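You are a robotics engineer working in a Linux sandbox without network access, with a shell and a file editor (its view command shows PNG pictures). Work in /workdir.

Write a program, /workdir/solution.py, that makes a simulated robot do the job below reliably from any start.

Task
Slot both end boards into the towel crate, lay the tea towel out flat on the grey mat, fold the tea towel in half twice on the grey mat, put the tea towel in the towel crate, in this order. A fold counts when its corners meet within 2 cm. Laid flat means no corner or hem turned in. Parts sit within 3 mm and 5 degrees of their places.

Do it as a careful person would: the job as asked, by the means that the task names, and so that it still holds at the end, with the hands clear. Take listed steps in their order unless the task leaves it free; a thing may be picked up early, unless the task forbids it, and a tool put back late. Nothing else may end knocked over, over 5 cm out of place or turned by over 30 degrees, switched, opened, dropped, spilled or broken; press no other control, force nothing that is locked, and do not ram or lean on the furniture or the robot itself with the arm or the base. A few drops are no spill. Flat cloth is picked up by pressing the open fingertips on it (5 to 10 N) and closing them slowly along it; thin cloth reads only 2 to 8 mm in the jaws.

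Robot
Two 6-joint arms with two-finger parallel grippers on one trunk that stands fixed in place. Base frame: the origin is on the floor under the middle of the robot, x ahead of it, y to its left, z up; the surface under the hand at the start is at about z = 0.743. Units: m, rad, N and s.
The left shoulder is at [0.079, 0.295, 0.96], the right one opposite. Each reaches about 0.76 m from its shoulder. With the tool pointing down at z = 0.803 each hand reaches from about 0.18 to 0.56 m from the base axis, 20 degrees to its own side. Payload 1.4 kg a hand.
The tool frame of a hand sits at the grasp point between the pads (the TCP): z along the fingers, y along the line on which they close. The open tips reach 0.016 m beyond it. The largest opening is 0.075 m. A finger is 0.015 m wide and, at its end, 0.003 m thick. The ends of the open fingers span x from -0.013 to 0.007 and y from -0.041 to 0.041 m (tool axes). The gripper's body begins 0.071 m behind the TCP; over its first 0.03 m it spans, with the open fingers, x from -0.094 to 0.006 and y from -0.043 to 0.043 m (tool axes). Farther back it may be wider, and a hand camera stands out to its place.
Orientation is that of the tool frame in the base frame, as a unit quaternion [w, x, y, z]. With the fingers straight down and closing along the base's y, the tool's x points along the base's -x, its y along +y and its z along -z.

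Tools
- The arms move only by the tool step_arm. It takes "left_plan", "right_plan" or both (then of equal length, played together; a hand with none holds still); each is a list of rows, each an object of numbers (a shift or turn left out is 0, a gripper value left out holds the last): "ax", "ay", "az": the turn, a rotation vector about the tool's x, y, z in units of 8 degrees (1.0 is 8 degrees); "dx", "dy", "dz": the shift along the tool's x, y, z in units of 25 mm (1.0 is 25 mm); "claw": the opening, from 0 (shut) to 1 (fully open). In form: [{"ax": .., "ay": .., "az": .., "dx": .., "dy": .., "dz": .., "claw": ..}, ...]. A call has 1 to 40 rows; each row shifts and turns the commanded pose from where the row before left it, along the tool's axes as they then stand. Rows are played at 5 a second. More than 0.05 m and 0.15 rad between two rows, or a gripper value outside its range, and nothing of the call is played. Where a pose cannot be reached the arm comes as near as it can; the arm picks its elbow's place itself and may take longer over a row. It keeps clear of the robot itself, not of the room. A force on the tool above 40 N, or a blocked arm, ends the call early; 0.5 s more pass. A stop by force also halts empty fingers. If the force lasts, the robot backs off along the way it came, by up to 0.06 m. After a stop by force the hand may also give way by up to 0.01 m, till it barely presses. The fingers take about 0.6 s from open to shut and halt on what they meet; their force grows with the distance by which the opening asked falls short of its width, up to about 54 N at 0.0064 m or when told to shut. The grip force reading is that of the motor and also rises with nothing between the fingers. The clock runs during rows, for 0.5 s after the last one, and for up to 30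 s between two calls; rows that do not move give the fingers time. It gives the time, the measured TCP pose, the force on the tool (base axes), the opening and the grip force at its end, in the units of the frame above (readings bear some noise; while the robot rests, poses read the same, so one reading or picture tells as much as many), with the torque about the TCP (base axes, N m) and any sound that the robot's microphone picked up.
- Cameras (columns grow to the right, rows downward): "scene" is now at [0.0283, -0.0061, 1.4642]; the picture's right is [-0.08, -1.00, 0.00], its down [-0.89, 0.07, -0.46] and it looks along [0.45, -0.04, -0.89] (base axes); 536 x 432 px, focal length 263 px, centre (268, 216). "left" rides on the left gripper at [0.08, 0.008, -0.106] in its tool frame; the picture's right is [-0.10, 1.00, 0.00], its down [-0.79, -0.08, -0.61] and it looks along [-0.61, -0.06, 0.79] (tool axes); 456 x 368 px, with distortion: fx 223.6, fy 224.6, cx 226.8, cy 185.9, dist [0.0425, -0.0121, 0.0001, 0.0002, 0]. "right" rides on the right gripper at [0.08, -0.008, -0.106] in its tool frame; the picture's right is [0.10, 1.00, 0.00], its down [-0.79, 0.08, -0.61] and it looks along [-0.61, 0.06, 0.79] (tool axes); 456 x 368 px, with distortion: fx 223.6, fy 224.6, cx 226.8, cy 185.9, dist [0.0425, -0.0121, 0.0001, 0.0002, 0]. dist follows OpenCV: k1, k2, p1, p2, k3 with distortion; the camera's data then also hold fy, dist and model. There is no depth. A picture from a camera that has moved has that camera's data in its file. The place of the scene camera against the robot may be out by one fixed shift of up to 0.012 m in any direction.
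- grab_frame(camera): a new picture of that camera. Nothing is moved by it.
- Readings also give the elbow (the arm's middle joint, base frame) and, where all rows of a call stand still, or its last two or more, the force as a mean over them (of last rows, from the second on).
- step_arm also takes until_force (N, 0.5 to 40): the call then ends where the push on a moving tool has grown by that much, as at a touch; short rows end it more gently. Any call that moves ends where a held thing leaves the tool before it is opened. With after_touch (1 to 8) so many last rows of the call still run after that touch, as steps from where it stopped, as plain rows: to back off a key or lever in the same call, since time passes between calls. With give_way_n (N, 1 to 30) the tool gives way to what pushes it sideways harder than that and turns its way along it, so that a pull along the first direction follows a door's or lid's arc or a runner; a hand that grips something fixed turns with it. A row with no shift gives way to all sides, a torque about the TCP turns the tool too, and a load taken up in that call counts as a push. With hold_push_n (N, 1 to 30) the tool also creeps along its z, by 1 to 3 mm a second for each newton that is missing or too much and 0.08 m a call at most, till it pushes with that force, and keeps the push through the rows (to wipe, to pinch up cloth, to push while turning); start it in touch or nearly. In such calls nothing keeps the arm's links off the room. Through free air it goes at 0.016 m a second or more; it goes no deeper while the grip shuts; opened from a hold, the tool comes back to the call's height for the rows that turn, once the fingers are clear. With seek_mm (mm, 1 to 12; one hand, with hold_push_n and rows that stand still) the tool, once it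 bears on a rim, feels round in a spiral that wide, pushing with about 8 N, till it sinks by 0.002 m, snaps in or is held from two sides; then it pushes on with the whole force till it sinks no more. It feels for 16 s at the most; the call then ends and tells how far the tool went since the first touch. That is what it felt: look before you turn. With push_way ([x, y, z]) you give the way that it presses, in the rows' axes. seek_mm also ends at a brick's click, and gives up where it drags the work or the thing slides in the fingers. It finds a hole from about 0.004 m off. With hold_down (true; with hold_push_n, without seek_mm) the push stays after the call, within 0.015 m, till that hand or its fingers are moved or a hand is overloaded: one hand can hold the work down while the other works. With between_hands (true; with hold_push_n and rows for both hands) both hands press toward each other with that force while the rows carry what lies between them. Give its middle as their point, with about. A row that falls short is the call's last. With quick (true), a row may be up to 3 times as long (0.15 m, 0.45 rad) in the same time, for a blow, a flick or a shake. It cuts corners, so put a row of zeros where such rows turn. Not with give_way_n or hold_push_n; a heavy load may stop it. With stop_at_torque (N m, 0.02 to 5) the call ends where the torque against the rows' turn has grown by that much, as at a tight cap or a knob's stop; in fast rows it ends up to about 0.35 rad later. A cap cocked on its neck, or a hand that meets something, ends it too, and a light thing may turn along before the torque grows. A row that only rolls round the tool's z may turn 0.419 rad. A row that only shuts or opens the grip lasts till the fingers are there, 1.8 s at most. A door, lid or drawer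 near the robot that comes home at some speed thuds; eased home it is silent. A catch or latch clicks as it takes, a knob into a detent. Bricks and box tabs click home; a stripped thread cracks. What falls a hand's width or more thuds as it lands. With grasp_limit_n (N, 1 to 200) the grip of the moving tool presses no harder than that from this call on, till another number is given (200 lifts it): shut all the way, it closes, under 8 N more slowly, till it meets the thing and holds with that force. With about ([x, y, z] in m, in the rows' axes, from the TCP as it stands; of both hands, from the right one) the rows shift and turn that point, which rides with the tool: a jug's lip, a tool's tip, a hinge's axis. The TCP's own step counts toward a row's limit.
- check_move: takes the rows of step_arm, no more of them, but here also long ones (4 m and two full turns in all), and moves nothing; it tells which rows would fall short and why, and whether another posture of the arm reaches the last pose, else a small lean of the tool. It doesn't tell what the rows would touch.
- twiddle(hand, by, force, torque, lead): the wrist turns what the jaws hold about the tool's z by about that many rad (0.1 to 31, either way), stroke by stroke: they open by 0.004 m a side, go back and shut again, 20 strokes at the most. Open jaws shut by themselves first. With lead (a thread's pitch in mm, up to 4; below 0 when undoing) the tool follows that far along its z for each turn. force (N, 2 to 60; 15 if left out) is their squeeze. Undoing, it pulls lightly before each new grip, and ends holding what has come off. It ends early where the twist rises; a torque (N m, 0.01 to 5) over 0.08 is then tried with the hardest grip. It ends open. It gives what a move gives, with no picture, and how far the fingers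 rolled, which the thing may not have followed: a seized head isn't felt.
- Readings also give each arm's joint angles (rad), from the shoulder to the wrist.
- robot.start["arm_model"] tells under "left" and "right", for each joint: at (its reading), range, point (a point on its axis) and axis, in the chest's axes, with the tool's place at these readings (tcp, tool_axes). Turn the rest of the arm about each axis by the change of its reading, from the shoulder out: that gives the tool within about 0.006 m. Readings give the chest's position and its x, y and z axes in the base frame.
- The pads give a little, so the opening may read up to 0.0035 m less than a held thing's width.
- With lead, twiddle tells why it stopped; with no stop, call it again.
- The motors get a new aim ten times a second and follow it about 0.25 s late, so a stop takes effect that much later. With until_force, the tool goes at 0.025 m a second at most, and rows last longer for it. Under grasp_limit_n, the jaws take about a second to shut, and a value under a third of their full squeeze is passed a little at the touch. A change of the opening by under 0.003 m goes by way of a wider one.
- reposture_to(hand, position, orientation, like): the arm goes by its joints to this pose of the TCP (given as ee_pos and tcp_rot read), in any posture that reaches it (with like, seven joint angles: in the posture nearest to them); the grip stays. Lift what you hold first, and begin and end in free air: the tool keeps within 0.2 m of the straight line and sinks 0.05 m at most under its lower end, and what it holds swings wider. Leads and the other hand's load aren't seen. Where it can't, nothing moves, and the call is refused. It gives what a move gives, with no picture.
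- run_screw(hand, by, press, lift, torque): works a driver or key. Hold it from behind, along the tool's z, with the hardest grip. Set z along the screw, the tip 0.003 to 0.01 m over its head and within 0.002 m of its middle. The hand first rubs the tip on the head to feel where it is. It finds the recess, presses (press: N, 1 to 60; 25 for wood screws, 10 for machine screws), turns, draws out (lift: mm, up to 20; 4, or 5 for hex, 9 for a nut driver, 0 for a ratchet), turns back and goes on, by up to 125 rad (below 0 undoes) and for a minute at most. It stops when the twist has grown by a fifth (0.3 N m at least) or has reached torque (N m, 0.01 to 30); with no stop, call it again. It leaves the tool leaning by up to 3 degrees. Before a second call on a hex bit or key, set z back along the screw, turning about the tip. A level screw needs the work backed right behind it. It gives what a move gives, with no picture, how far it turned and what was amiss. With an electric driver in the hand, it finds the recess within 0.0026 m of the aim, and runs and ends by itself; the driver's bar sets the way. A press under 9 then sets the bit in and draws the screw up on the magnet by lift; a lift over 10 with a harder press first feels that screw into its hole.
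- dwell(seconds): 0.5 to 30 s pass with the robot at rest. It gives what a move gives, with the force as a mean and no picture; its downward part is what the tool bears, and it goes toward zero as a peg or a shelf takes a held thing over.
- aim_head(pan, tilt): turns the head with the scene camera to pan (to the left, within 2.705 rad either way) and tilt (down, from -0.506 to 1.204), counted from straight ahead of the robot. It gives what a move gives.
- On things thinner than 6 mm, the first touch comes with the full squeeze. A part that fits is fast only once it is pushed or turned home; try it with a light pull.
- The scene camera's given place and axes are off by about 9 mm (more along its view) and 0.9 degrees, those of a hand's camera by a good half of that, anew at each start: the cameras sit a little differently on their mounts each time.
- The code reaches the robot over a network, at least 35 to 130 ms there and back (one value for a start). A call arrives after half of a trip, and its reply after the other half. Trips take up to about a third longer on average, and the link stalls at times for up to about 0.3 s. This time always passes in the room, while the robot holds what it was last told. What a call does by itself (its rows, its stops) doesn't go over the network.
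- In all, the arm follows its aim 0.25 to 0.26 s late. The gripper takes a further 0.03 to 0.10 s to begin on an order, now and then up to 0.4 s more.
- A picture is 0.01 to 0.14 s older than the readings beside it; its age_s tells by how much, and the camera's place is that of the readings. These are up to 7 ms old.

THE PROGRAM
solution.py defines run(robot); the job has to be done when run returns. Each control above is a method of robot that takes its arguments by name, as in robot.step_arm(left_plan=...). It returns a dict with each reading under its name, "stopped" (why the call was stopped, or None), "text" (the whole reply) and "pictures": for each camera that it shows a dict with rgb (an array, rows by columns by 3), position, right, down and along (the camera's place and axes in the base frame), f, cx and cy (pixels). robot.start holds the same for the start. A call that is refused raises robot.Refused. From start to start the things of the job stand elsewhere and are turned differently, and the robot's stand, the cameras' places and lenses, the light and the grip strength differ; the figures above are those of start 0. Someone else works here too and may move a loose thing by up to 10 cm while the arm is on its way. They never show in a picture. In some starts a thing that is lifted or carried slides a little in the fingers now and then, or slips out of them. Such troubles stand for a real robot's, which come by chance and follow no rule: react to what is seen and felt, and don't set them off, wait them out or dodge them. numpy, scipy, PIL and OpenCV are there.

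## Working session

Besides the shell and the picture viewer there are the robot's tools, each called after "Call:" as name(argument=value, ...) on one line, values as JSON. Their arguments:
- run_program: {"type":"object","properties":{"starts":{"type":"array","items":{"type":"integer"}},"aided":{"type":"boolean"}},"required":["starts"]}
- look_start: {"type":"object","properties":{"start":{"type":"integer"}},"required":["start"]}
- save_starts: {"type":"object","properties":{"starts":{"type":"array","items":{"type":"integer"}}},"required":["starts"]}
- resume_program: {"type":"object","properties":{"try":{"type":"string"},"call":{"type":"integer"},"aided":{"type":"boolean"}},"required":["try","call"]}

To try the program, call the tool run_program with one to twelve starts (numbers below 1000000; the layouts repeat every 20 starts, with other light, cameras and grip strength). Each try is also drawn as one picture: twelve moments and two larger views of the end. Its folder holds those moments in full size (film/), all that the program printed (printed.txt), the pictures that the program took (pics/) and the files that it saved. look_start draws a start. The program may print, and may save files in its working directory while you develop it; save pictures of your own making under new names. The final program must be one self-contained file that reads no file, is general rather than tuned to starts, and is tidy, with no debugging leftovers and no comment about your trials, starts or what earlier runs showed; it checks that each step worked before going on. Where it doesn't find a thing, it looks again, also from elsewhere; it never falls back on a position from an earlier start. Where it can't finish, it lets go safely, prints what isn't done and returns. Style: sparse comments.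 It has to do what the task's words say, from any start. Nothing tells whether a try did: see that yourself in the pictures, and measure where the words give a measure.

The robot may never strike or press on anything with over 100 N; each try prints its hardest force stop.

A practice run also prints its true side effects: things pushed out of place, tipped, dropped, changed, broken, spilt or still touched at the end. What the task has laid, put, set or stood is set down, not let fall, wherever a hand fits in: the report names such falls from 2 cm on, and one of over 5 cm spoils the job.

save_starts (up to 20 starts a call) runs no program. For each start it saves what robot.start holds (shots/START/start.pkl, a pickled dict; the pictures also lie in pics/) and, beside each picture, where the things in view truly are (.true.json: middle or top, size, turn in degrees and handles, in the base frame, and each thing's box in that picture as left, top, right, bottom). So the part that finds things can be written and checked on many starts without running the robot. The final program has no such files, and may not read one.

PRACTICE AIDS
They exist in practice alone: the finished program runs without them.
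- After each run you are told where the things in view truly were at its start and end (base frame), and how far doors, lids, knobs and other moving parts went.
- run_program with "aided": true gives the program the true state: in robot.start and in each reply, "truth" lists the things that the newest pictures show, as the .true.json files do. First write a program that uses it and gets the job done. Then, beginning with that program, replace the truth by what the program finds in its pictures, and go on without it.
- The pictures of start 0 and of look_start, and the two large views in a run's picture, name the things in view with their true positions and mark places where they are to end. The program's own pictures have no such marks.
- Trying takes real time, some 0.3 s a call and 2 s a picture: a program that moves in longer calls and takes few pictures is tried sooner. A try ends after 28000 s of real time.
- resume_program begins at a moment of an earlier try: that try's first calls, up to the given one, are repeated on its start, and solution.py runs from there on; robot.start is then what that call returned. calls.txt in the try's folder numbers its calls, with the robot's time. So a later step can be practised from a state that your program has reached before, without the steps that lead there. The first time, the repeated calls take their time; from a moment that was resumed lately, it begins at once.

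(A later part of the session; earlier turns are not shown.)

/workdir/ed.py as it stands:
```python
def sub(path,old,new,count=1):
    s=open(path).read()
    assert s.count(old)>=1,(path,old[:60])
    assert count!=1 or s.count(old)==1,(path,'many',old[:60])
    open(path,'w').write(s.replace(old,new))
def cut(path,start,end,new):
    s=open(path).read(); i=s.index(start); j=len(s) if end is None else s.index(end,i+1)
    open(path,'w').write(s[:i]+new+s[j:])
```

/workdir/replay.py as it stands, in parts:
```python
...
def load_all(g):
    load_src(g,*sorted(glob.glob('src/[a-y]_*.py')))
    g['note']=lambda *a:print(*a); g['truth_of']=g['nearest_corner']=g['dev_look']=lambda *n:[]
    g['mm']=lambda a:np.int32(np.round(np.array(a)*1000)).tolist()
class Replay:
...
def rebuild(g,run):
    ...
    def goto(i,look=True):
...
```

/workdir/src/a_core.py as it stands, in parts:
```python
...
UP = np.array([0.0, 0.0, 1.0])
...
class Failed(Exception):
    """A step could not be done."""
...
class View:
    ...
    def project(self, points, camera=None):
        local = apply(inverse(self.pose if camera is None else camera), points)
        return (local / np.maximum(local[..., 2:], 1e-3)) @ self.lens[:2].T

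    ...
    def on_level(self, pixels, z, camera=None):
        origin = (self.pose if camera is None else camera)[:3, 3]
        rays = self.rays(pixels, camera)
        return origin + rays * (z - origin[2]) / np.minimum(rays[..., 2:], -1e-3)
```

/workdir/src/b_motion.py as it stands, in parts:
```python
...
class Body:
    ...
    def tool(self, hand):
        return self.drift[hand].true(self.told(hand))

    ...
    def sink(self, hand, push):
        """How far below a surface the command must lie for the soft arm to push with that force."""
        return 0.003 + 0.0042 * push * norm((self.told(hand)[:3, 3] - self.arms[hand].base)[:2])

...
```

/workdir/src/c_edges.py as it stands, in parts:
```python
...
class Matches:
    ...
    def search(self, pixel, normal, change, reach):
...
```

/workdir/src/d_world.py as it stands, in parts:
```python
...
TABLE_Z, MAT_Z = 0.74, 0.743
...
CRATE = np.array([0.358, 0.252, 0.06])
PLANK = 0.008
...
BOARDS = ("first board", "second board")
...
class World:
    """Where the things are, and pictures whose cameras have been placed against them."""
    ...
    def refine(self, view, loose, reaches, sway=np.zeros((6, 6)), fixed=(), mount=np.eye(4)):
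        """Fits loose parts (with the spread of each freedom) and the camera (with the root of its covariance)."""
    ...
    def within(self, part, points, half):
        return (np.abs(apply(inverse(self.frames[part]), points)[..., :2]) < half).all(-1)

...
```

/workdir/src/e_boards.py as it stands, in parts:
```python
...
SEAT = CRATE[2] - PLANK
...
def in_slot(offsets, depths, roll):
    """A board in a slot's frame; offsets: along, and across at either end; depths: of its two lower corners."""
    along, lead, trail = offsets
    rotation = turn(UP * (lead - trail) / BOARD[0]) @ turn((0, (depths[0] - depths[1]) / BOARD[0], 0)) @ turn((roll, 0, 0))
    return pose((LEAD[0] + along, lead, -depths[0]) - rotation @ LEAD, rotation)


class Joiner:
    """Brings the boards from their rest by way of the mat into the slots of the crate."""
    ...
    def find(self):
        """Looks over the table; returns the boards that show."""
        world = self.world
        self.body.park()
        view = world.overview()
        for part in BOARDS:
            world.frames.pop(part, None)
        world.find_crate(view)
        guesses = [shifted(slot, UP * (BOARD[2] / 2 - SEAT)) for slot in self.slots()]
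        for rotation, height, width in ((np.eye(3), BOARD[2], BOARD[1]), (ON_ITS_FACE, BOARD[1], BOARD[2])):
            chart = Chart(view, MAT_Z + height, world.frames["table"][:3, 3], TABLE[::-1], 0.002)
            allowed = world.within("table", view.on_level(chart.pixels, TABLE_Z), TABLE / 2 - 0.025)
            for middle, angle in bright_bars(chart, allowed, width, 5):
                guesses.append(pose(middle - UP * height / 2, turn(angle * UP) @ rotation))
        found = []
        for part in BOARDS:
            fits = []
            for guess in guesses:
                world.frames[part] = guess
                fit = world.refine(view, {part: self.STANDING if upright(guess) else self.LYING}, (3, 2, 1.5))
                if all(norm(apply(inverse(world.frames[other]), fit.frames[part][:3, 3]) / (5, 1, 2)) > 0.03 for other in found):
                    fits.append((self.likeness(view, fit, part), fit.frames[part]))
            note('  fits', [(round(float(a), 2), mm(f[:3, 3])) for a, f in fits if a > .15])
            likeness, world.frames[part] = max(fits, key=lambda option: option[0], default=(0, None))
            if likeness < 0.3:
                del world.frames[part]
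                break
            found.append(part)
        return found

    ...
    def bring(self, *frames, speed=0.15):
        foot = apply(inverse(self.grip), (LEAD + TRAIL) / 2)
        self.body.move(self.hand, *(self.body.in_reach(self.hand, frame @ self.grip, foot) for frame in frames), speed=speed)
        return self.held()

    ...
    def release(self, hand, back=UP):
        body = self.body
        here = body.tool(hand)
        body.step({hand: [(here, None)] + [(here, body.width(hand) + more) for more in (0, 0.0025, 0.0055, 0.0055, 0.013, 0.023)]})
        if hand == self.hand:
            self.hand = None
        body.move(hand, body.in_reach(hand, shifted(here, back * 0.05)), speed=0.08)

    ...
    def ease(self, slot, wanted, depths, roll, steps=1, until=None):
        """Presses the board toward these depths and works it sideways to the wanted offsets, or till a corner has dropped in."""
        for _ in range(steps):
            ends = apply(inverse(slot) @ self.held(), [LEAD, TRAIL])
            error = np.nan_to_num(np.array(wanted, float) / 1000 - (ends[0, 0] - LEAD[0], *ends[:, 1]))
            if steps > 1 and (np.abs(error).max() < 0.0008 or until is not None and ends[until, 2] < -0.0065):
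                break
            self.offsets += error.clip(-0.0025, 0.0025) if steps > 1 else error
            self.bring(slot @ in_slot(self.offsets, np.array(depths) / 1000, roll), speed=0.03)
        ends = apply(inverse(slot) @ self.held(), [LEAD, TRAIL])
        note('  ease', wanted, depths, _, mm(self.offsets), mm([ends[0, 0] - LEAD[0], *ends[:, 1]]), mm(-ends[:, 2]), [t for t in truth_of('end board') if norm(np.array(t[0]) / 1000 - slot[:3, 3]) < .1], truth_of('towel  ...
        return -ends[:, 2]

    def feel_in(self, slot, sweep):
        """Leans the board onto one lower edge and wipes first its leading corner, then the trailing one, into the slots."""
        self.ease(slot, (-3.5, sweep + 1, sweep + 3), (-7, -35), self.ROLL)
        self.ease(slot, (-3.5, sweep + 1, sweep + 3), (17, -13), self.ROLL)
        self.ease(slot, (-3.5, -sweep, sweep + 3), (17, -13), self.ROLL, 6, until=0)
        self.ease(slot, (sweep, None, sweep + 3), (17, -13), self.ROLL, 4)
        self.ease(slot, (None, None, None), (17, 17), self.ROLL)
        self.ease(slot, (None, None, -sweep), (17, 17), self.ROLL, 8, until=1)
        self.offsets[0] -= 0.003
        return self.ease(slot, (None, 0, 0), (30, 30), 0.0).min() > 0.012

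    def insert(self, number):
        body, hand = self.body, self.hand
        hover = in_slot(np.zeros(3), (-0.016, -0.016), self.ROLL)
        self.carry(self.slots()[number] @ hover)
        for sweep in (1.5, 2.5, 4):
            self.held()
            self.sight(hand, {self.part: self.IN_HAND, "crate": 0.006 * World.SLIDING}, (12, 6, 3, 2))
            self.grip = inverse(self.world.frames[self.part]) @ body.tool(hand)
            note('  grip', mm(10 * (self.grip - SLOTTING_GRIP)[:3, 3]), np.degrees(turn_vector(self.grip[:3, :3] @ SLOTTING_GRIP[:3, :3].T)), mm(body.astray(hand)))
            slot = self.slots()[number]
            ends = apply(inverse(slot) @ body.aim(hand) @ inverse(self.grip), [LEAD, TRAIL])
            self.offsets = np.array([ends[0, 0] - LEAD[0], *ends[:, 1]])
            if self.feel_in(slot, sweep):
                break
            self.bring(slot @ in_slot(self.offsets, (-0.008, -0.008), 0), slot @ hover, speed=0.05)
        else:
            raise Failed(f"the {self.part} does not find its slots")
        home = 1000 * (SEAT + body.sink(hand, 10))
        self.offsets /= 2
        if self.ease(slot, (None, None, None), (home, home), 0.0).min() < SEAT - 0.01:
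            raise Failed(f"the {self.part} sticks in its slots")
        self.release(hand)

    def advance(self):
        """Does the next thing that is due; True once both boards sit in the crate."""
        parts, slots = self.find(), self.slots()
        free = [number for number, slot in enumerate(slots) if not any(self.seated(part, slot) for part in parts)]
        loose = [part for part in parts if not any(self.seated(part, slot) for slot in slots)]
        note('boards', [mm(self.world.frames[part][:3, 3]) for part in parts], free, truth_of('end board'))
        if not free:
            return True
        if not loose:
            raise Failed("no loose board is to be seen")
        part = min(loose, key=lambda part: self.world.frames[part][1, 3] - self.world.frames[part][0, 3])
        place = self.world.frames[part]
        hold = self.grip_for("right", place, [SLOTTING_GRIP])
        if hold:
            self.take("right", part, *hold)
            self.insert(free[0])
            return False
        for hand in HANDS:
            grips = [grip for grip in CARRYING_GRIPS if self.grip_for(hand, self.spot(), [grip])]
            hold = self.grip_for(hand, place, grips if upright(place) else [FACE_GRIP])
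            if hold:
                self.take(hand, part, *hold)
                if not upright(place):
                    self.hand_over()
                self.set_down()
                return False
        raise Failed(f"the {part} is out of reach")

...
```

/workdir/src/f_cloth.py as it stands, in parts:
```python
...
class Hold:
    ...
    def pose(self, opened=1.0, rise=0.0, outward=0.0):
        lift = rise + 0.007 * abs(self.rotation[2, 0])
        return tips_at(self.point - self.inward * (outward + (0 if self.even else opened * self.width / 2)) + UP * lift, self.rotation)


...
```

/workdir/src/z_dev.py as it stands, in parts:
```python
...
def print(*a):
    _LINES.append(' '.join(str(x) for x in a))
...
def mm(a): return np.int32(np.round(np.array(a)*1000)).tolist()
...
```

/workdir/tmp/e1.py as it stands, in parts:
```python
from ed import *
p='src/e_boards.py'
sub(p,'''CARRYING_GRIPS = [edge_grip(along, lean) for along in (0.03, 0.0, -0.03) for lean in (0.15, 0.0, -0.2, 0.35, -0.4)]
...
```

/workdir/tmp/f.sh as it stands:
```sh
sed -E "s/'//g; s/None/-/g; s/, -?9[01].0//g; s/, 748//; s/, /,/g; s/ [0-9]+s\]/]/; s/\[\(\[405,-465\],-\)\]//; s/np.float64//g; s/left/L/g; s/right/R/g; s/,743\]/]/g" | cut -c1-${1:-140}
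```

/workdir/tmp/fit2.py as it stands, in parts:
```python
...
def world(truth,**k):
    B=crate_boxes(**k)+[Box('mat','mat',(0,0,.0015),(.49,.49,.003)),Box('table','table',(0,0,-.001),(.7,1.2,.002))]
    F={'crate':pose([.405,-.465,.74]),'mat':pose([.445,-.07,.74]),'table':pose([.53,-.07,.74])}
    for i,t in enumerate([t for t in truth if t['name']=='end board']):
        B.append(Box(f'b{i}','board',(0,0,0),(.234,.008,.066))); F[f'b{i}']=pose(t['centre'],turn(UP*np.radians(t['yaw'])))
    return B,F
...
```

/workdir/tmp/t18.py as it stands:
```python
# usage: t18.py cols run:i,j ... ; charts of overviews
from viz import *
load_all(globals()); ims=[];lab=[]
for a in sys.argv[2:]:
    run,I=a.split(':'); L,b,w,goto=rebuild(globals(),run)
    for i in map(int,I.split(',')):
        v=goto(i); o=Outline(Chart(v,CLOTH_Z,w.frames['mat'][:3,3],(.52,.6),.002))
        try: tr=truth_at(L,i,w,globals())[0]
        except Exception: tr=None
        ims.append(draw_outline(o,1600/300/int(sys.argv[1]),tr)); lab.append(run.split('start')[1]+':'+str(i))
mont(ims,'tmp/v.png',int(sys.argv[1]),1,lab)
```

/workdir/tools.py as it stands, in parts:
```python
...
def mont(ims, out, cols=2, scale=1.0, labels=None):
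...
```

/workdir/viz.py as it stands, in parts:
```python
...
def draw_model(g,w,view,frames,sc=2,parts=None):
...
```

```bash
cd /workdir && cat > tmp/t33.py <<'E'
import re,sys,glob
for r in sys.argv[1:]:
    seq=[]
    def flush():
        if seq: print(r.split('start')[1],' '.join(seq))
        seq.clear()
    for l in open(f'runs/{r}/out.txt'):
        if 'sight' in l and 'crate' in l:
            flush(); m=re.findall(r'\(\[(\d+), (-\d+), (8\d+)\]',l); seq.append(l.split()[0][1:]+(' F' if m and int(m[0][0])>400 else ' N')+(m[0][0] if m else ''))
        if '  ease' in l:
            m=re.search(r' (\d) \[(.*?)\] \[(.*?)\] \[(.*?)\] ',l); seq.append(f"{m[3].replace(' ','')}/{m[4].replace(' ','')}")
    flush()
E
./py tmp/t33.py $(cd runs; ls -d 018_*) | cut -c1-150
```

```text
0 69 F566 -3,1,3/-3,-32 -2,1,4/5,-23 -4,1,6/5,-17 -1,0,3/5,-17 1,0,5/2,2 2,0,-1/1,7 1,-6,-8/28,30 2,3,1/47,55
0 114 N254 -2,2,6/-5,-31 -3,2,6/9,-19 -3,2,6/9,-19 -1,2,4/10,-22 1,1,3/9,3 2,2,0/8,7 2,1,0/31,30 2,1,0/53,55
1 54 F567 -2,1,4/-4,-32 2,8,11/2,-24 -3,4,6/1,-21 0,2,3/2,-19 1,-1,1/1,7 1,-1,1/1,7 3,-2,0/3,15
1 70 F554 3,-4,3/-1,-24 2,2,5/11,-15 2,2,5/11,-15 2,2,5/11,-15 7,5,10/5,8 7,5,10/5,8 5,-9,-4/36,38 10,0,6/46,53
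1 101 N244 -2,2,4/-6,-32 -2,2,5/11,-17 -2,2,5/11,-17 0,2,4/11,-20 1,2,5/9,4 2,2,2/9,7 3,1,0/32,32 2,0,0/53,56
11 45 F568 -3,1,2/-4,-32 -2,2,5/2,-25 -3,2,7/2,-19 -2,0,4/6,-18 1,-1,6/0,0 2,-1,-2/1,5 2,-1,-3/24,28 2,0,-1/47,54
11 92 N252 -3,1,6/-6,-33 -3,2,4/12,-18 -3,2,4/12,-18 -1,1,3/12,-20 1,2,1/10,4 2,2,-1/9,7 2,1,-1/28,28 2,0,2/52,53
11 120 F557 -5,6,7/-6,-34 0,1,5/13,-17 0,1,5/13,-17 1,1,4/14,-16 0,2,5/13,7 0,2,5/13,7 0,1,3/13,8
11 130 F561 1,2,5/-7,-34 -2,1,4/15,-14 -2,1,4/15,-14 0,0,5/15,-16 -1,1,6/15,7 -1,1,6/15,7 -1,0,5/15,7
11 140 F561 -4,6,7/-6,-34 -3,5,8/9,-20 -3,5,8/9,-20 -2,6,6/8,-21 -1,6,4/8,6 8,13,2/6,8 11,5,2/7,17
11 180 F562 -3,3,4/-7,-34 -3,1,4/10,-19 -3,1,4/10,-19 -1,1,4/11,-19 2,0,6/6,4 4,1,-1/6,7 2,1,-1/33,31 4,0,-1/51,57
11 206 F565 -5,1,-1/-6,-29 -2,2,2/1,-22 -3,1,6/0,-20 0,1,4/0,-20 5,0,6/-9,1 6,4,1/-10,2 3,2,-1/21,27 6,3,2/32,46
12 45 F563 -3,3,5/-7,-34 -2,1,4/9,-19 -2,1,4/9,-19 -1,1,3/9,-19 1,1,4/6,3 3,1,-2/6,7 2,2,0/32,33 4,1,0/51,57
12 83 N251 -2,2,6/-8,-34 -3,1,5/9,-19 -3,1,5/9,-19 -2,1,3/10,-21 0,1,3/9,4 1,1,-1/8,5 3,0,-2/29,30 3,0,-1/52,55
13 45 F561 -4,4,5/-7,-35 -1,1,5/6,-21 -1,1,6/7,-18 0,1,4/7,-18 1,1,3/6,5 2,1,0/5,7 0,1,1/30,30 1,1,1/50,55
13 83 N250 -3,2,5/-7,-33 -4,2,4/9,-20 -4,2,4/9,-20 -2,2,4/10,-21 0,2,4/8,3 1,2,-2/7,5 3,1,0/31,31 2,1,1/51,55
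18 45 F564 -4,3,4/-5,-35 -1,1,5/5,-21 -4,2,7/6,-16 0,0,4/5,-16 0,0,3/3,5 1,0,2/2,7 -3,1,0/23,26 1,2,2/49,53
18 88 N251 -3,2,5/-8,-34 -4,2,5/7,-22 -4,2,5/7,-22 -2,2,4/8,-25 -1,2,5/7,0 1,2,-1/7,2 2,1,0/30,28 1,1,0/50,51
18 115 F558 -2,7,9/-10,-38 -3,2,4/13,-17 -3,2,4/13,-17 -2,1,3/13,-18 -1,2,4/12,5 0,2,-2/12,5 -2,2,-2/15,7
18 131 F559 -4,5,7/-5,-33 -3,5,7/6,-21 -4,0,3/10,-16 2,0,5/11,-20 1,1,6/11,6 3,0,2/11,8 3,-1,0/26,25 2,0,1/58,59
18 162 F557 -2,4,7/-8,-35 -3,1,4/12,-17 -3,1,4/12,-17 0,1,3/13,-17 -1,3,4/12,5 1,2,-1/12,5 2,2,-2/31,28 4,1,-1/58,58
18 190 F557 -2,4,7/-9,-37 -3,3,6/7,-21 -3,3,6/7,-21 -2,3,3/8,-20 0,4,4/6,5 6,13,2/5,7 5,9,1/7,10
18 205 F563 -3,3,6/-8,-36 -3,2,5/13,-16 -3,2,5/13,-16 -1,2,5/13,-17 0,2,4/13,5 1,2,-2/13,5 0,3,-1/16,10
18 223 F559 -3,5,8/-8,-35 -3,5,9/7,-21 -3,5,9/7,-21 -2,5,7/8,-21 -1,6,6/7,5 -2,14,-3/7,5 -1,9,4/8,7
18 256 F562 -4,3,4/-8,-37 1,7,10/-1,-26 -4,1,4/5,-17 -1,0,5/5,-19 -1,0,6/2,1 1,0,-2/1,3 0,1,-1/20,24 4,2,2/48,56
18 292 F557 -4,4,7/-8,-36 -4,4,7/7,-21 -4,4,7/7,-21 -2,4,3/7,-22 -2,4,2/7,5 -1,7,-1/6,6 -1,7,4/7,7
18 309 F559 0,5,8/-10,-37 -4,2,4/12,-17 -4,2,4/12,-17 -1,1,5/13,-19 0,2,4/13,6 1,2,-2/12,5 -1,2,-3/13,7
18 327 F561 -3,4,6/-8,-37 -2,7,9/10,-19 -2,7,9/10,-19 1,6,5/9,-20 3,6,7/5,2 5,6,1/5,7 9,6,2/5,14
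18 355 F562 -4,2,5/-10,-38 -1,1,4/6,-21 -3,1,6/5,-17 0,0,3/5,-18 -1,0,3/4,4 1,1,-1/3,5 -2,2,-1/20,21 2,3,2/49,53
2 45 F570 -4,0,1/-6,-34 -1,2,6/4,-22 -3,0,4/4,-19 -1,-2,3/4,-19 -1,0,10/2,4 1,11,7/3,5 -1,11,7/11,15
2 69 F569 -2,4,7/-10,-36 -3,4,6/17,-13 -3,4,6/17,-13 -2,5,4/20,-13 -2,6,5/22,16 -2,6,5/22,16 -2,2,3/34,29 1,5,6/59,59
2 104 F560 -5,3,5/-4,-31 -3,4,7/16,-13 -3,4,7/16,-13 3,3,6/18,-12 8,7,10/8,8 8,7,10/8,8 8,8,10/8,10
2 114 F556 -3,4,4/-7,-34 -2,3,6/17,-12 -2,3,6/17,-12 2,1,5/18,-11 4,4,6/13,9 4,4,6/13,9 4,6,5/11,10
2 122 F556 -4,4,6/-5,-32 -3,5,8/17,-12 -3,5,8/17,-12 4,3,6/18,-11 7,10,13/12,10 7,10,13/12,10 7,9,12/12,11
2 170 F563 -3,1,3/-6,-34 -1,3,5/5,-22 -4,-5,2/7,-16 -4,-5,4/10,-18 -1,-5,9/3,1 2,-6,2/1,2 2,-3,-7/19,23 5,-4,-6/50,57
2 229 N249 -2,2,6/-6,-33 -3,2,5/10,-20 -3,2,5/10,-20 -1,2,3/11,-23 0,2,2/10,3 1,2,-1/9,5 3,1,0/29,29 4,1,1/52,55
3 48 F565 -2,2,5/-6,-34 0,1,5/4,-23 0,1,5/7,-18 0,1,3/7,-18 0,2,6/5,3 3,1,-1/5,7 0,0,-3/31,31 2,0,-1/50,56
3 88 N253 -3,2,7/-4,-30 -4,2,5/10,-19 -4,2,5/10,-19 -2,1,3/10,-22 -1,1,3/10,4 1,1,-1/10,6 1,0,-1/34,31 0,0,-2/55,56
4 45 F570 -4,2,4/-6,-34 -3,9,9/11,-17 -3,9,9/11,-17 0,9,4/17,-14 3,12,9/17,12 3,12,9/17,12 4,9,9/23,24 3,13,13/59,60
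5 55 F573 -4,2,3/-4,-31 -2,9,10/11,-16 -2,9,10/11,-16 0,10,4/17,-13 5,12,10/14,12 5,12,10/14,12 4,9,8/21,23 4,13,12/59,61
5 90 F569 -2,4,6/-6,-33 -2,9,10/12,-15 -2,9,10/12,-15 0,10,4/17,-13 5,13,10/15,13 5,13,10/15,13 5,11,10/21,23 3,15,13/59,61
6 69 F564 -4,1,3/-5,-34 -2,2,4/8,-20 -2,2,4/8,-20 0,1,4/9,-20 1,1,5/7,4 3,2,-1/7,7 0,2,-1/32,31 3,1,-1/52,57
6 108 N252 -1,2,8/-6,-32 -3,2,5/9,-19 -3,2,5/9,-19 -1,2,3/10,-22 0,2,3/9,4 1,2,-3/8,5 1,1,-1/34,31 3,0,0/53,55
7 45 F567 -3,2,3/-5,-32 -3,1,5/5,-21 -3,1,6/5,-18 -2,0,2/6,-18 -2,0,5/3,3 2,-1,-3/2,7 0,0,-3/30,32 2,0,-2/48,53
7 93 N253 -3,1,6/-5,-32 -4,3,5/10,-20 -4,3,5/10,-20 -2,2,3/10,-22 -1,2,3/9,4 1,2,-1/9,5 2,2,1/31,31 1,1,1/53,55
```

```bash
cd /workdir && for s in 0 1 2 3 4 5 6 7 11 12 13 18; do echo -n "$s: "; grep -m1 -A2 "sight.*'crate'" runs/018_start$s/out.txt | tail -2 | sed -E 's/.*grip (\[[^]]*\]).*/\1/; s/.*-35\) 0 //' | bash tmp/f.sh | tr '\n' ' '; echo; done; grep -E "^\[(10[0-9]|11[0-3]) .*(fits|boards)" runs/018_start18/out.txt runs/018_start11/out.txt -h | bash tmp/f.sh 200
cat > tmp/t34.py <<'E'
from viz import *
load_all(globals()); ims=[];lab=[]
for a in sys.argv[2:]:
    run,I=a.split(':'); L,b,w,goto=rebuild(globals(),run)
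    for i in map(int,I.split(',')):
        v=goto(i); C=pickle.load(open(f'runs/{run}/cals.pkl','rb'))[i]; v.pose=C['pose']
        P=[p for p in BOARDS if p in w.frames and w.frames[p][2,3]>.82][:1]
        f=w.refine(v,{**dict.fromkeys(P,Joiner.IN_HAND),'crate':.006*World.SLIDING},(12,6,3,2))
        print(run,i,mm(w.frames['crate'][:3,3]),mm(f.frames['crate'][:3,3]),mm(w.frames['mat'][:3,3]),v.agreement,mm((b.tool('right')@w.mount['right']-v.pose)[:3,3]))
        ims.append(draw_model(globals(),w,v,f.frames,2)); lab.append(a)
mont(ims,'tmp/v.png',int(sys.argv[1]),1600/912/int(sys.argv[1]),lab)
E
./py tmp/t34.py 2 018_start4:45 018_start12:45
```

```text
0: [-8,-2,31] [0,3,6] [-3,1,3] [-3,-32] [([565,-468,845],89.0,14)]  
1: [5,-5,38] [1,3,6] [-2,1,4] [-4,-32] [([567,-468,841],-92.0,13)]  
2: [-7,1,10] [-2,1,4] [-4,0,1] [-6,-34] [([571,-466,847],14)]  
3: [8,-1,22] [-1,4,6] [-2,2,5] [-6,-34] [([567,-467,851],15)]  
4: [21,-4,24] [-2,4,6] [-4,2,4] [-6,-34] [([576,-465,849],15)]  
5: [3,-5,-14] [-3,1,4] [-4,2,3] [-4,-31] [([575,-466,848],15)]  
6: [-6,6,21] [0,2,4] [-4,1,3] [-5,-34] [([565,-465,853],89.0,15)]  
7: [23,5,14] [-1,6,9] [-3,2,3] [-5,-32] [([568,-467,847],-92.0,14)]  
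11: [12,5,5] [-1,2,5] [-3,1,2] [-4,-32] [([567,-467,843],13)]  
12: [1,4,18] [-1,5,8] [-3,3,5] [-7,-34] [([568,-466,851],14)]  
13: [6,2,26] [-2,6,9] [-4,4,5] [-7,-35] [([567,-467,851],15)]  
18: [27,-4,8] [-1,5,7] [-4,3,4] [-5,-35] [([566,-466,847],14)]  
[106]   fits [(0.79,[583,-472,781]),(0.73,[251,-460,781]),(0.97,[588,-470,776]),(1.0,[253,-464,776]),(0.17,[535,304,746])]
[106]   fits [(0.79,[583,-472,781]),(0.97,[588,-470,776]),(0.17,[535,304,746])]
[106] boards [[253,-464,776],[588,-470,776]] [0] [([240,-464,781],0),([570,-465,781],0)]
[111]   fits [(0.65,[582,-468,781]),(0.73,[250,-454,781]),(0.97,[586,-471,776]),(1.0,[251,-459,776]),(0.15,[542,304,746])]
[111]   fits [(0.65,[582,-468,781]),(0.97,[586,-471,776]),(0.15,[542,304,746])]
[111] boards [[251,-459,776],[586,-471,776]] [0] [([240,-464,781],0),([570,-465,781],0)]
018_start4 45 [431, -462, 740] [431, -462, 740] [470, -67, 740] 0.7181208053691275 [0, 0, 0]
018_start12 45 [423, -466, 740] [422, -466, 740] [463, -71, 740] 0.8544061302681992 [0, 0, 0]
```

View /workdir/tmp/v.png

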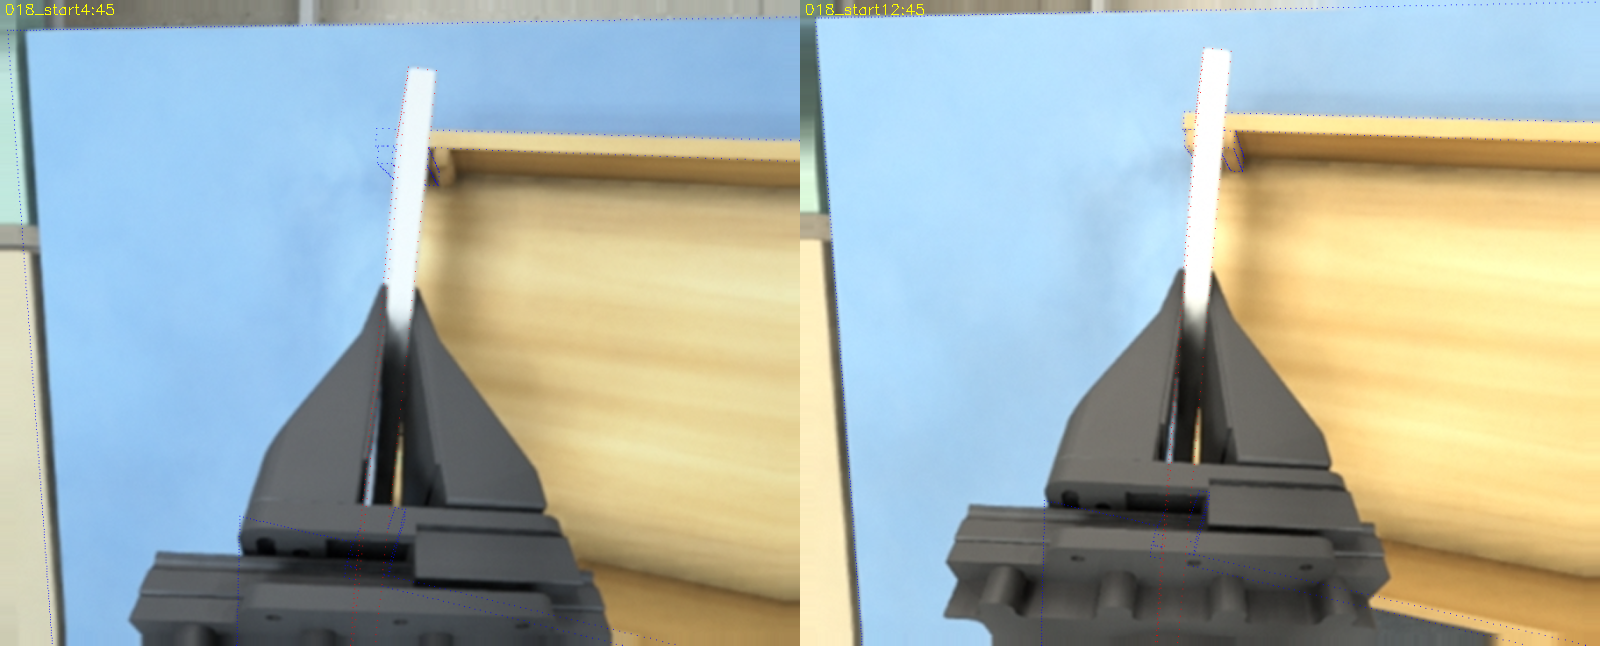

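```bash
cd /workdir && cat > tmp/e8.py <<'E'
from ed import *
p='src/e_boards.py'
sub(p,'''                guesses.append(pose(middle - UP * height / 2''','''                if world.within("crate", middle, CRATE[:2] / 2):
                    middle = view.on_level(view.project(middle), TABLE_Z + PLANK + height)
                guesses.append(pose(middle - UP * height / 2''')
sub(p,'hover = in_slot(np.zeros(3), (-0.016, -0.016), self.ROLL)','hover = in_slot((0, -0.022, -0.022), (-0.02, -0.02), self.ROLL)')
sub(p,'''        self.offsets[0] -= 0.003
        return self.ease(slot, (None, 0, 0), (30, 30), 0.0).min() > 0.012
''','''        self.offsets[0] -= 0.003
        if self.ease(slot, (None, 0, 0), (30, 30), 0.0)[:, 2].max() > -0.012:
            return False
        home = 1000 * (SEAT + self.body.sink(self.hand, 10))
        self.offsets /= 2
        ends = self.ease(slot, (None, None, None), (home, home), 0.0)
        return ends[:, 2].max() < 0.01 - SEAT and np.abs(ends[:, 1]).max() < 0.009
''')
sub(p,'        return -ends[:, 2]','        return ends')
sub(p,'''        self.ease(slot, (-3.5, sweep + 1, sweep + 3), (-7, -35), self.ROLL)
''','''        self.ease(slot, (-3.5, sweep + 1, sweep + 3), (-14, -38), self.ROLL)
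        self.ease(slot, (-3.5, sweep + 1, sweep + 3), (-7, -35), self.ROLL)
''')
cut(p,'''            if self.feel_in(slot, sweep):''','''    def advance(''','''            if self.feel_in(slot, sweep):
                return self.release(hand)
            self.bring(slot @ in_slot(self.offsets, (-0.015, -0.015), 0), slot @ hover, speed=0.05)
        raise Failed(f"the {self.part} does not find its slots")

''')
sub(p,'"crate": 0.006 * World.SLIDING}','"crate": 0.008 * World.SLIDING}')
E
./py tmp/e8.py
cat > tmp/cl.py <<'E'
import re,sys
for r in sys.argv[1:]:
    out=[];on=False
    for l in open(f'runs/{r}/out.txt'):
        on=on or '] look' in l
        m=re.match(r'\[(\d+) (\d+)s\] (.*)',l)
        if not on or not m: continue
        n,t,s=m.groups()
        if s.startswith(('look','FOLD','STOWED')): out.append('\n  '+n+' '+re.sub(r'\[\[.*\]\] ','',s).replace(', ',',').replace('0.','.'))
        elif s.startswith('pinch'): out.append('+'.join(f"{h[0].upper()}{c}/{float(w)*1000:.0f}" for h,c,w in re.findall(r"'(left|right)': .*?'c(\d:\d+)', ([-\d.e]+)\)",s)))
        elif s.startswith('taut'): out.append('T%.0f'%(100*float(s.split()[-1])))
        elif s.startswith('VAR'): out.append(re.sub(r"[{}' :]|0\.0|\.0\b",'',s[4:]))
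        elif s.startswith('failed'): out.append('!'+n+s[6:60])
        elif s.startswith('relay'): out.append('to' if 'True' in s else 'away')
    print('==',r,' '.join(out))
E
./py tmp/cl.py 018_start{0,1,2,3,6,7,11,12,13,18} | cut -c1-250
```

```text
== 018_start0 
  133 look .23 [.0,.0,.4,.0] [244,207,124,113] .24 shake L0:69/7 R2:31/2 T25 L0:40/3 T37 R3:51/6 T31 
  182 look .47 [.0,.0,.0,.0] [400,329,158,80] .42 shake2 R2:64/4 L0:41/2 T36 T36 R2:39/8 T43 T43 L1:28/2 T35 T34 
  249 look .87 [.8,.8,.9,.3] [433,372,260,334] .82 width42,margin14,kind,press4 to L0:24/2+R3:43/2 
  263 look .93 [.7,.7,.8,.8] [438,429,296,281] .89 press8 
  277 look .95 [.8,.8,.6,.9] [434,433,296,300] .91 order1,crease6,sweep3,edge06 L3:194/2+R1:180/2 
  292 FOLD1 .51 [.7,.5,.4,.5] [302,321,219,219] .49 L0:110/3+R1:243/8 
  307 FOLD2 .34 [.9,.0,.0,.2] [240,206,182,177] .32 R1:136/4 
  323 STOWED .28 [.0,.0,.0,.2] [250,270,81,132] .27 
  324 look .28 [.0,.0,.0,.0] [249,272,81,126] .27 shake1 R3:51/11 !331 the towel is out of reach
== 018_start1 
  118 look .21 [.0,.0,.2,.0] [214,194,148,92] .24 shake L0:66/4 R2:47/5 T24 L1:42/4 T35 R3:60/2 T35 L1:57/3 T38 R2:42/2 T32 
  196 look .81 [.0,.9,.2,.0] [409,343,329,230] .77 width42,margin14,kind1,press4 to L0:42/2+R3:45/2 
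  210 look .87 [.0,.8,.9,.3] [391,430,305,267] .85 width42,margin08,kind,press4 away L1:30/2+R2:28/2 
  224 look 1.01 [.0,.8,.8,.9] [422,438,299,300] .98 width32,margin08,kind,press4 away L1:12/0+R2:18/6 L1:28/2 
  243 look 1.02 [.3,.8,.9,.7] [428,439,306,307] 1.0 press8 
  257 look 1.03 [.4,.9,.9,.7] [431,439,306,309] 1.0 order1,crease6,sweep3,edge06 L3:195/3+R1:195/2 
  274 FOLD1 .52 [.9,.9,.8,.7] [310,319,215,217] .51 L1:123/3+R1:251/3 
  289 FOLD2 .30 [.0,.0,.8,.7] [194,211,170,187] .3 R1:165/3 
  305 STOWED .24 [.0,.6,.0,.0] [194,148,183,120] .23 
  306 look .24 [.0,.6,.0,.0] [196,145,183,122] .23 shake2 R1:120/6 !313 the towel is out of reach 
  320 look .12 [.0,.0,.0,.0] [146,160,74,114] .12 shake1 R1:147/7 !327 the towel is out of reach
== 018_start2 
  248 look .23 [.0,.0,.2,.0] [254,208,129,102] .24 shake2 L0:55/4 R2:32/6 T25 L0:34/4 T34 T34 R2:71/2 T35 T34 L0:42/3 T36 T36 R3:41/2 T32 T32 
  344 look .69 [.0,.8,.0,.0] [391,378,330,133] .65 width42,margin14,kind,press4 to L1:47/2+R2:45/2 
  358 look .68 [.0,.0,.8,.0] [377,382,298,151] .64 width32,margin14,kind,press4 away L0:24/3+R3:23/2
== 018_start3 
  107 look .23 [.0,.0,.2,.1] [252,206,130,102] .24 shake1 L0:54/4 R2:82/2 T28 L0:6/0 L0:12/0 L0:40/3 T41 T41 R3:35/2 T33 T33 
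  180 look .81 [.0,.7,.4,.0] [324,368,327,262] .76 width32,margin08,kind,press4 to L1:38/4+R2:0/0 R2:41/2 
  199 look .77 [.0,.7,.9,.0] [339,352,310,252] .72 width32,margin08,kind,press8 to L1:62/3+R2:21/7 
  213 look .71 [.0,.2,.8,.0] [365,326,309,210] .68 width42,margin14,kind,press8 to L1:39/3+R2:46/2 
  227 look .68 [.0,.2,.1,.0] [334,340,334,236] .65 width32,margin08,kind,press4 to L1:54/4+R2:59/2 
  241 look .66 [.0,.5,.6,.7] [343,371,297,195] .64 width42,margin08,kind,press4 away L0:69/2+R3:25/2 
  255 look .87 [.0,.7,.0,.8] [367,374,306,278] .83 width32,margin14,kind,press8 to L1:38/4+R2:32/2 
  269 look .82 [.0,.7,.0,.7] [356,362,315,284] .78 width42,margin14,kind1,press8 to L1:37/4+R2:6/0 R2:47/2 
  288 look .75 [.0,.5,.0,.0] [330,372,306,277] .71 width42,margin14,kind,press8 to L1:40/4+R2:39/2 
  302 look .65 [.0,.4,.2,.6] [316,355,291,256] .63 width32,margin14,kind,press4 to L1:51/4+R2:19/8 
  316 look .63 [.0,.0,.0,.3] [306,334,270,266] .6 width42,margin14,kind,press4 to L1:54/4+R2:50/6 
  330 look .65 [.0,.1,.0,.7] [295,359,302,254] .63 width32,margin14,kind,press8 to L1:53/4+R2:60/2
== 018_start6 
  130 look .23 [.0,.0,.2,.3] [248,205,130,96] .24 shake L0:70/7 R2:42/3 T26 L1:107/2 T36 R3:54/3 T35 
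  180 look .82 [.3,.6,.2,.0] [411,351,321,189] .77 width32,margin08,kind,press8 to L1:15/2+R2:33/2 
  194 look .95 [.7,.0,.8,1.0] [392,433,298,299] .91 width42,margin08,kind1,press8 away L0:42/2+R3:41/2 
  208 look 1.03 [.9,.6,.9,.9] [429,439,306,315] 1.0 press8 
  222 look 1.03 [.9,.8,1.0,.9] [432,439,309,313] .99 order,crease4,sweep,edge06 L1:138/2+R3:136/2 
  237 FOLD1 .52 [.5,.7,.8,.9] [435,444,152,161] .51 L3:251/2+R0:193/2 
  252 FOLD2 .31 [.0,.0,.8,.9] [224,216,154,197] .31 R0:222/1 R0:218/2 !265 right hand out of reach, approached as far as the arm 
  272 look .21 [.0,.0,.0,.0] [248,278,70,61] .2 shake2 R2:8/2 L3:50/3 T40 T40 R0:38/2 T33 T33 
  322 look .86 [.0,.9,.2,.0] [363,380,309,254] .82 width42,margin14,kind,press4 to L2:66/3+R1:33/2
== 018_start7 
  112 look .23 [.0,.0,.2,.0] [254,202,130,105] .24 shake L0:59/7 R2:48/4 T25 L0:75/3 T34 R2:37/8 T34 L1:27/3 T38 R2:89/3 T33 
  191 look .59 [.0,.9,.0,.0] [381,89,309,340] .54 shake2 R2:48/2 L0:42/4 T43 T43 R3:2/0 R3:33/2 T32 T32 
  246 look .86 [.3,.8,.0,.0] [392,346,334,245] .8 width32,margin14,kind,press4 to L1:38/0+R2:30/2 L1:40/2 
  265 look .87 [.2,.0,.9,.1] [345,393,311,303] .84 width42,margin14,kind,press8 to L1:60/4+R2:61/2 
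  279 look .87 [.4,.7,.8,.2] [346,401,302,312] .83 width42,margin08,kind,press8 to L1:59/3+R2:41/2 
  293 look .74 [.7,.3,.7,.6] [337,381,290,296] .72 width32,margin14,kind,press8 to L1:63/3+R2:25/2 
  307 look .72 [.5,.0,.5,.7] [307,385,288,286] .67 width32,margin08,kind,press8 away L0:59/2+R3:25/2 
  321 look .94 [.0,.7,.7,.1] [389,389,311,291] .9 press4 
  335 look .96 [.0,.8,.9,.2] [402,390,316,296] .92 order,crease6,sweep,edge-08 L1:108/3+R2:136/2 
  350 FOLD1 .54 [.0,.7,.9,.7] [445,424,165,140] .51 L1:158/2+R1:210/3 
  365 FOLD2 .30 [.0,.1,.0,.6] [250,213,185,153] .29 R1:152/3 !373 right hand out of reach, approached as far as the arm
== 018_start11 
  236 look .22 [.0,.0,.1,.0] [206,207,151,105] .24 shake L0:64/8 R2:54/4 T27 L0:19/2 T34 R2:49/3 T42 L1:5/0 L1:27/2 T31 
  308 look .55 [.0,.0,.0,.3] [473,371,102,289] .51 shake L0:65/2 R2:53/3 T39 L1:38/2 T27 R3:54/2 T45 L0:6/0 L0:32/3 T28 R3:41/3 T27 L1:40/3 T41 R2:41/2 T32
== 018_start12 
  103 look .23 [.0,.0,.3,.1] [247,206,124,105] .24 shake L0:62/5 R2:53/2 T26 L0:35/2 T41 R3:38/2 T34 
  155 look .93 [.0,.8,.0,.0] [425,395,310,257] .87 width42,margin14,kind,press4 to L1:59/2+R2:41/2 
  169 look .99 [.0,.6,.0,.7] [411,431,306,318] .95 width42,margin08,kind,press4 to L1:62/3+R2:44/2 
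  183 look .94 [.0,.4,.3,.7] [412,439,298,291] .87 width32,margin14,kind,press8 away L0:28/1+R3:39/2 L0:50/2 
  202 look .84 [.0,.1,.0,.0] [385,403,277,281] .79 width32,margin08,kind,press8 to L1:65/2+R2:59/3 
  216 look .78 [.0,.0,.0,.8] [340,401,268,266] .74 width42,margin14,kind,press4 to L1:60/3+R2:64/3 
  230 look .72 [.0,.0,.7,.8] [336,407,285,263] .7 width32,margin08,kind,press4 away L0:27/2+R3:30/0 R3:46/2 
  249 look .93 [.0,.1,.8,.0] [403,404,297,273] .89 press8 
  263 look .97 [.0,.0,.7,.7] [400,408,306,313] .92 order1,crease4,sweep,edge06 L2:179/1+R3:168/2 
  278 FOLD1 .56 [.2,.8,.8,.7] [318,365,195,209] .53 L1:76/2+R1:227/2 
  293 FOLD2 .33 [.8,.0,.4,.4] [237,222,176,161] .31 R3:122/2 
  309 STOWED .25 [.0,.0,.0,.0] [268,224,106,107] .23 
  310 look .25 [.1,.0,.0,.0] [278,202,103,130] .23 shake2 !312 the towel is no longer where it was seen 
  318 look .25 [.1,.0,.0,.0] [273,212,87,142] .23 shake2 R1:105/3 L2:115/3 T33 T33 R0:40/3 T39 T39 L3:3/0 L3:27/2 T29 T29 R1:42/2 T43 T43 L2:25/2 T36 T35
== 018_start13 
  104 look .23 [.0,.0,.2,.0] [244,207,127,109] .24 shake L0:66/7 R2:57/4 T27 L0:37/2 T37 R1:54/3 T22 L3:35/3 T39 R2:31/2 T24 L0:53/4 T44 R3:37/2 T31 
  217 look .80 [.0,.7,.1,.2] [413,343,332,248] .76 width42,margin08,kind,press8 to L1:59/3+R2:32/2 
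  231 look .97 [.0,.5,.0,.8] [427,419,321,250] .92 width42,margin08,kind1,press8 to L1:57/3+R2:13/0 R2:47/2 
  250 look .81 [.0,.0,.2,.9] [367,426,315,241] .77 width42,margin08,kind1,press4 away L0:40/2+R3:43/2 
  264 look 1.01 [.0,.8,.8,.0] [415,429,318,292] .96 press8 
  278 look 1.01 [.0,.8,.8,.0] [417,427,318,299] .98 order,crease6,sweep,edge-08 L0:125/2+R2:136/3 
  294 FOLD1 .51 [.9,.9,.4,.0] [426,436,149,166] .51 L1:222/2+R3:171/2 
  309 FOLD2 .35 [.0,.0,.3,.6] [242,199,158,211] .33 R3:214/2 !317 right hand out of reach, approached as far as the arm 
  324 look .24 [.0,.0,.0,.0] [248,259,66,131] .21 shake1 R2:55/4 L0:69/4 T22 R1:31/4 T22 L0:61/4 T21 !370 the towel is no longer where it was seen
== 018_start18 
  381 look .23 [.0,.0,.1,.2] [250,204,131,100] .24 shake2 L0:56/4 R2:75/8 T24 L1:13/2 T34 T33 R3:28/2 T45 T44 L0:44/2 T34 T34
```

```bash
cd /workdir && for s in 0 1 6 7 12 13; do grep -hE "FOLD|STOWED" runs/018_start$s/out.txt | sed -E "s/.*(FOLD.|STOWED).*(\[\[.*\]\]).*/$s \1 \2/; s/, 7[0-9][0-9]\]/]/g; s/, /,/g"; done; grep -h "failed right" runs/018_start{6,7,13}/out.txt | cut -c75-220; ./py tmp/t18.py 6 018_start0:277,292,307 018_start1:257,274,289 018_start6:222,237,252 018_start7:335,350,365 018_start12:263,278,293 018_start13:278,294,309
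```

```text
0 FOLD1 [[453,153],[587,-133],[593,-120],[441,155]]
0 FOLD2 [[398,104],[418,56],[345,37],[275,29]]
0 STOWED [[436,-540],[406,-478],[477,-330],[441,-313]]
1 FOLD1 [[452,176],[598,-102],[598,-102],[449,178]]
1 FOLD2 [[384,118],[414,105],[391,107],[358,114]]
1 STOWED [[410,-562],[466,-495],[475,-515],[447,-533]]
6 FOLD1 [[608,76],[604,73],[367,-293],[374,-292]]
6 FOLD2 [[546,-91],[519,98],[547,36],[543,-95]]
7 FOLD1 [[503,165],[474,148],[239,-188],[250,-189]]
7 FOLD2 [[546,-118],[473,-62],[534,-2],[561,-107]]
12 FOLD1 [[603,-173],[485,104],[435,143],[604,-119]]
12 FOLD2 [[401,95],[456,74],[286,31],[378,-22]]
12 STOWED [[450,-519],[419,-532],[458,-284],[408,-339]]
13 FOLD1 [[599,76],[597,40],[373,-311],[386,-302]]
13 FOLD2 [[546,-44],[496,88],[524,81],[532,-104]]
n: row 17 (row 17: joint 6 at its end (1 is at the shoulder); short by 0.003 m and 0.122 rad)
n: row 17 (row 17: joint 6 at its end (1 is at the shoulder); short by 0.004 m and 0.14 rad)
n: row 17 (row 17: joint 6 at its end (1 is at the shoulder); short by 0.003 m and 0.14 rad)
```

View /workdir/tmp/v.png

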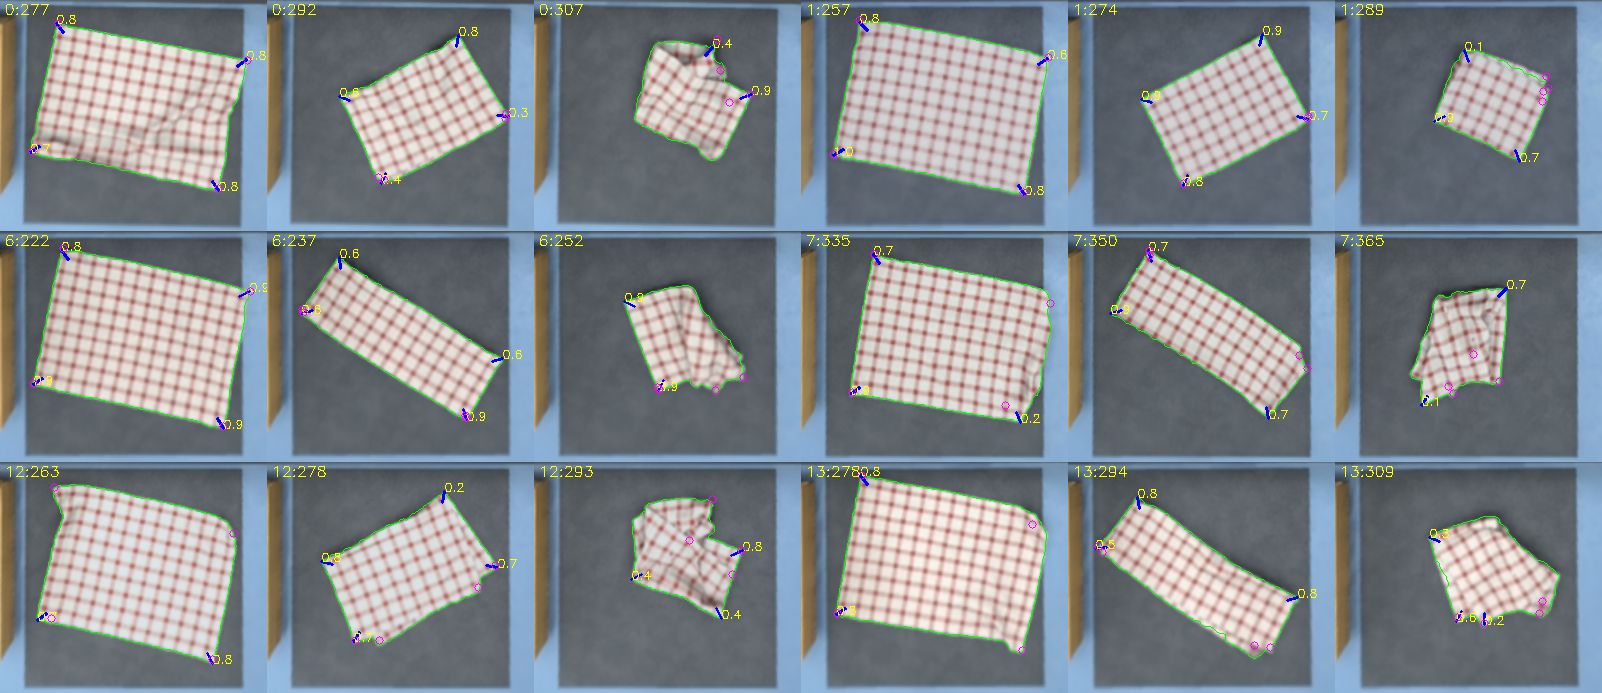

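```bash
cd /workdir && ./py tmp/t18.py 8 018_start0:249,263 018_start1:196,210,224,243 018_start2:344,358 018_start3:180,199,241,255 018_start6:180,194,208,322 018_start7:191,246,265,307,321 018_start12:155,169,183,202,230,249 018_start13:217,231,250,264 018_start11:308
```

```text
(no output)
```

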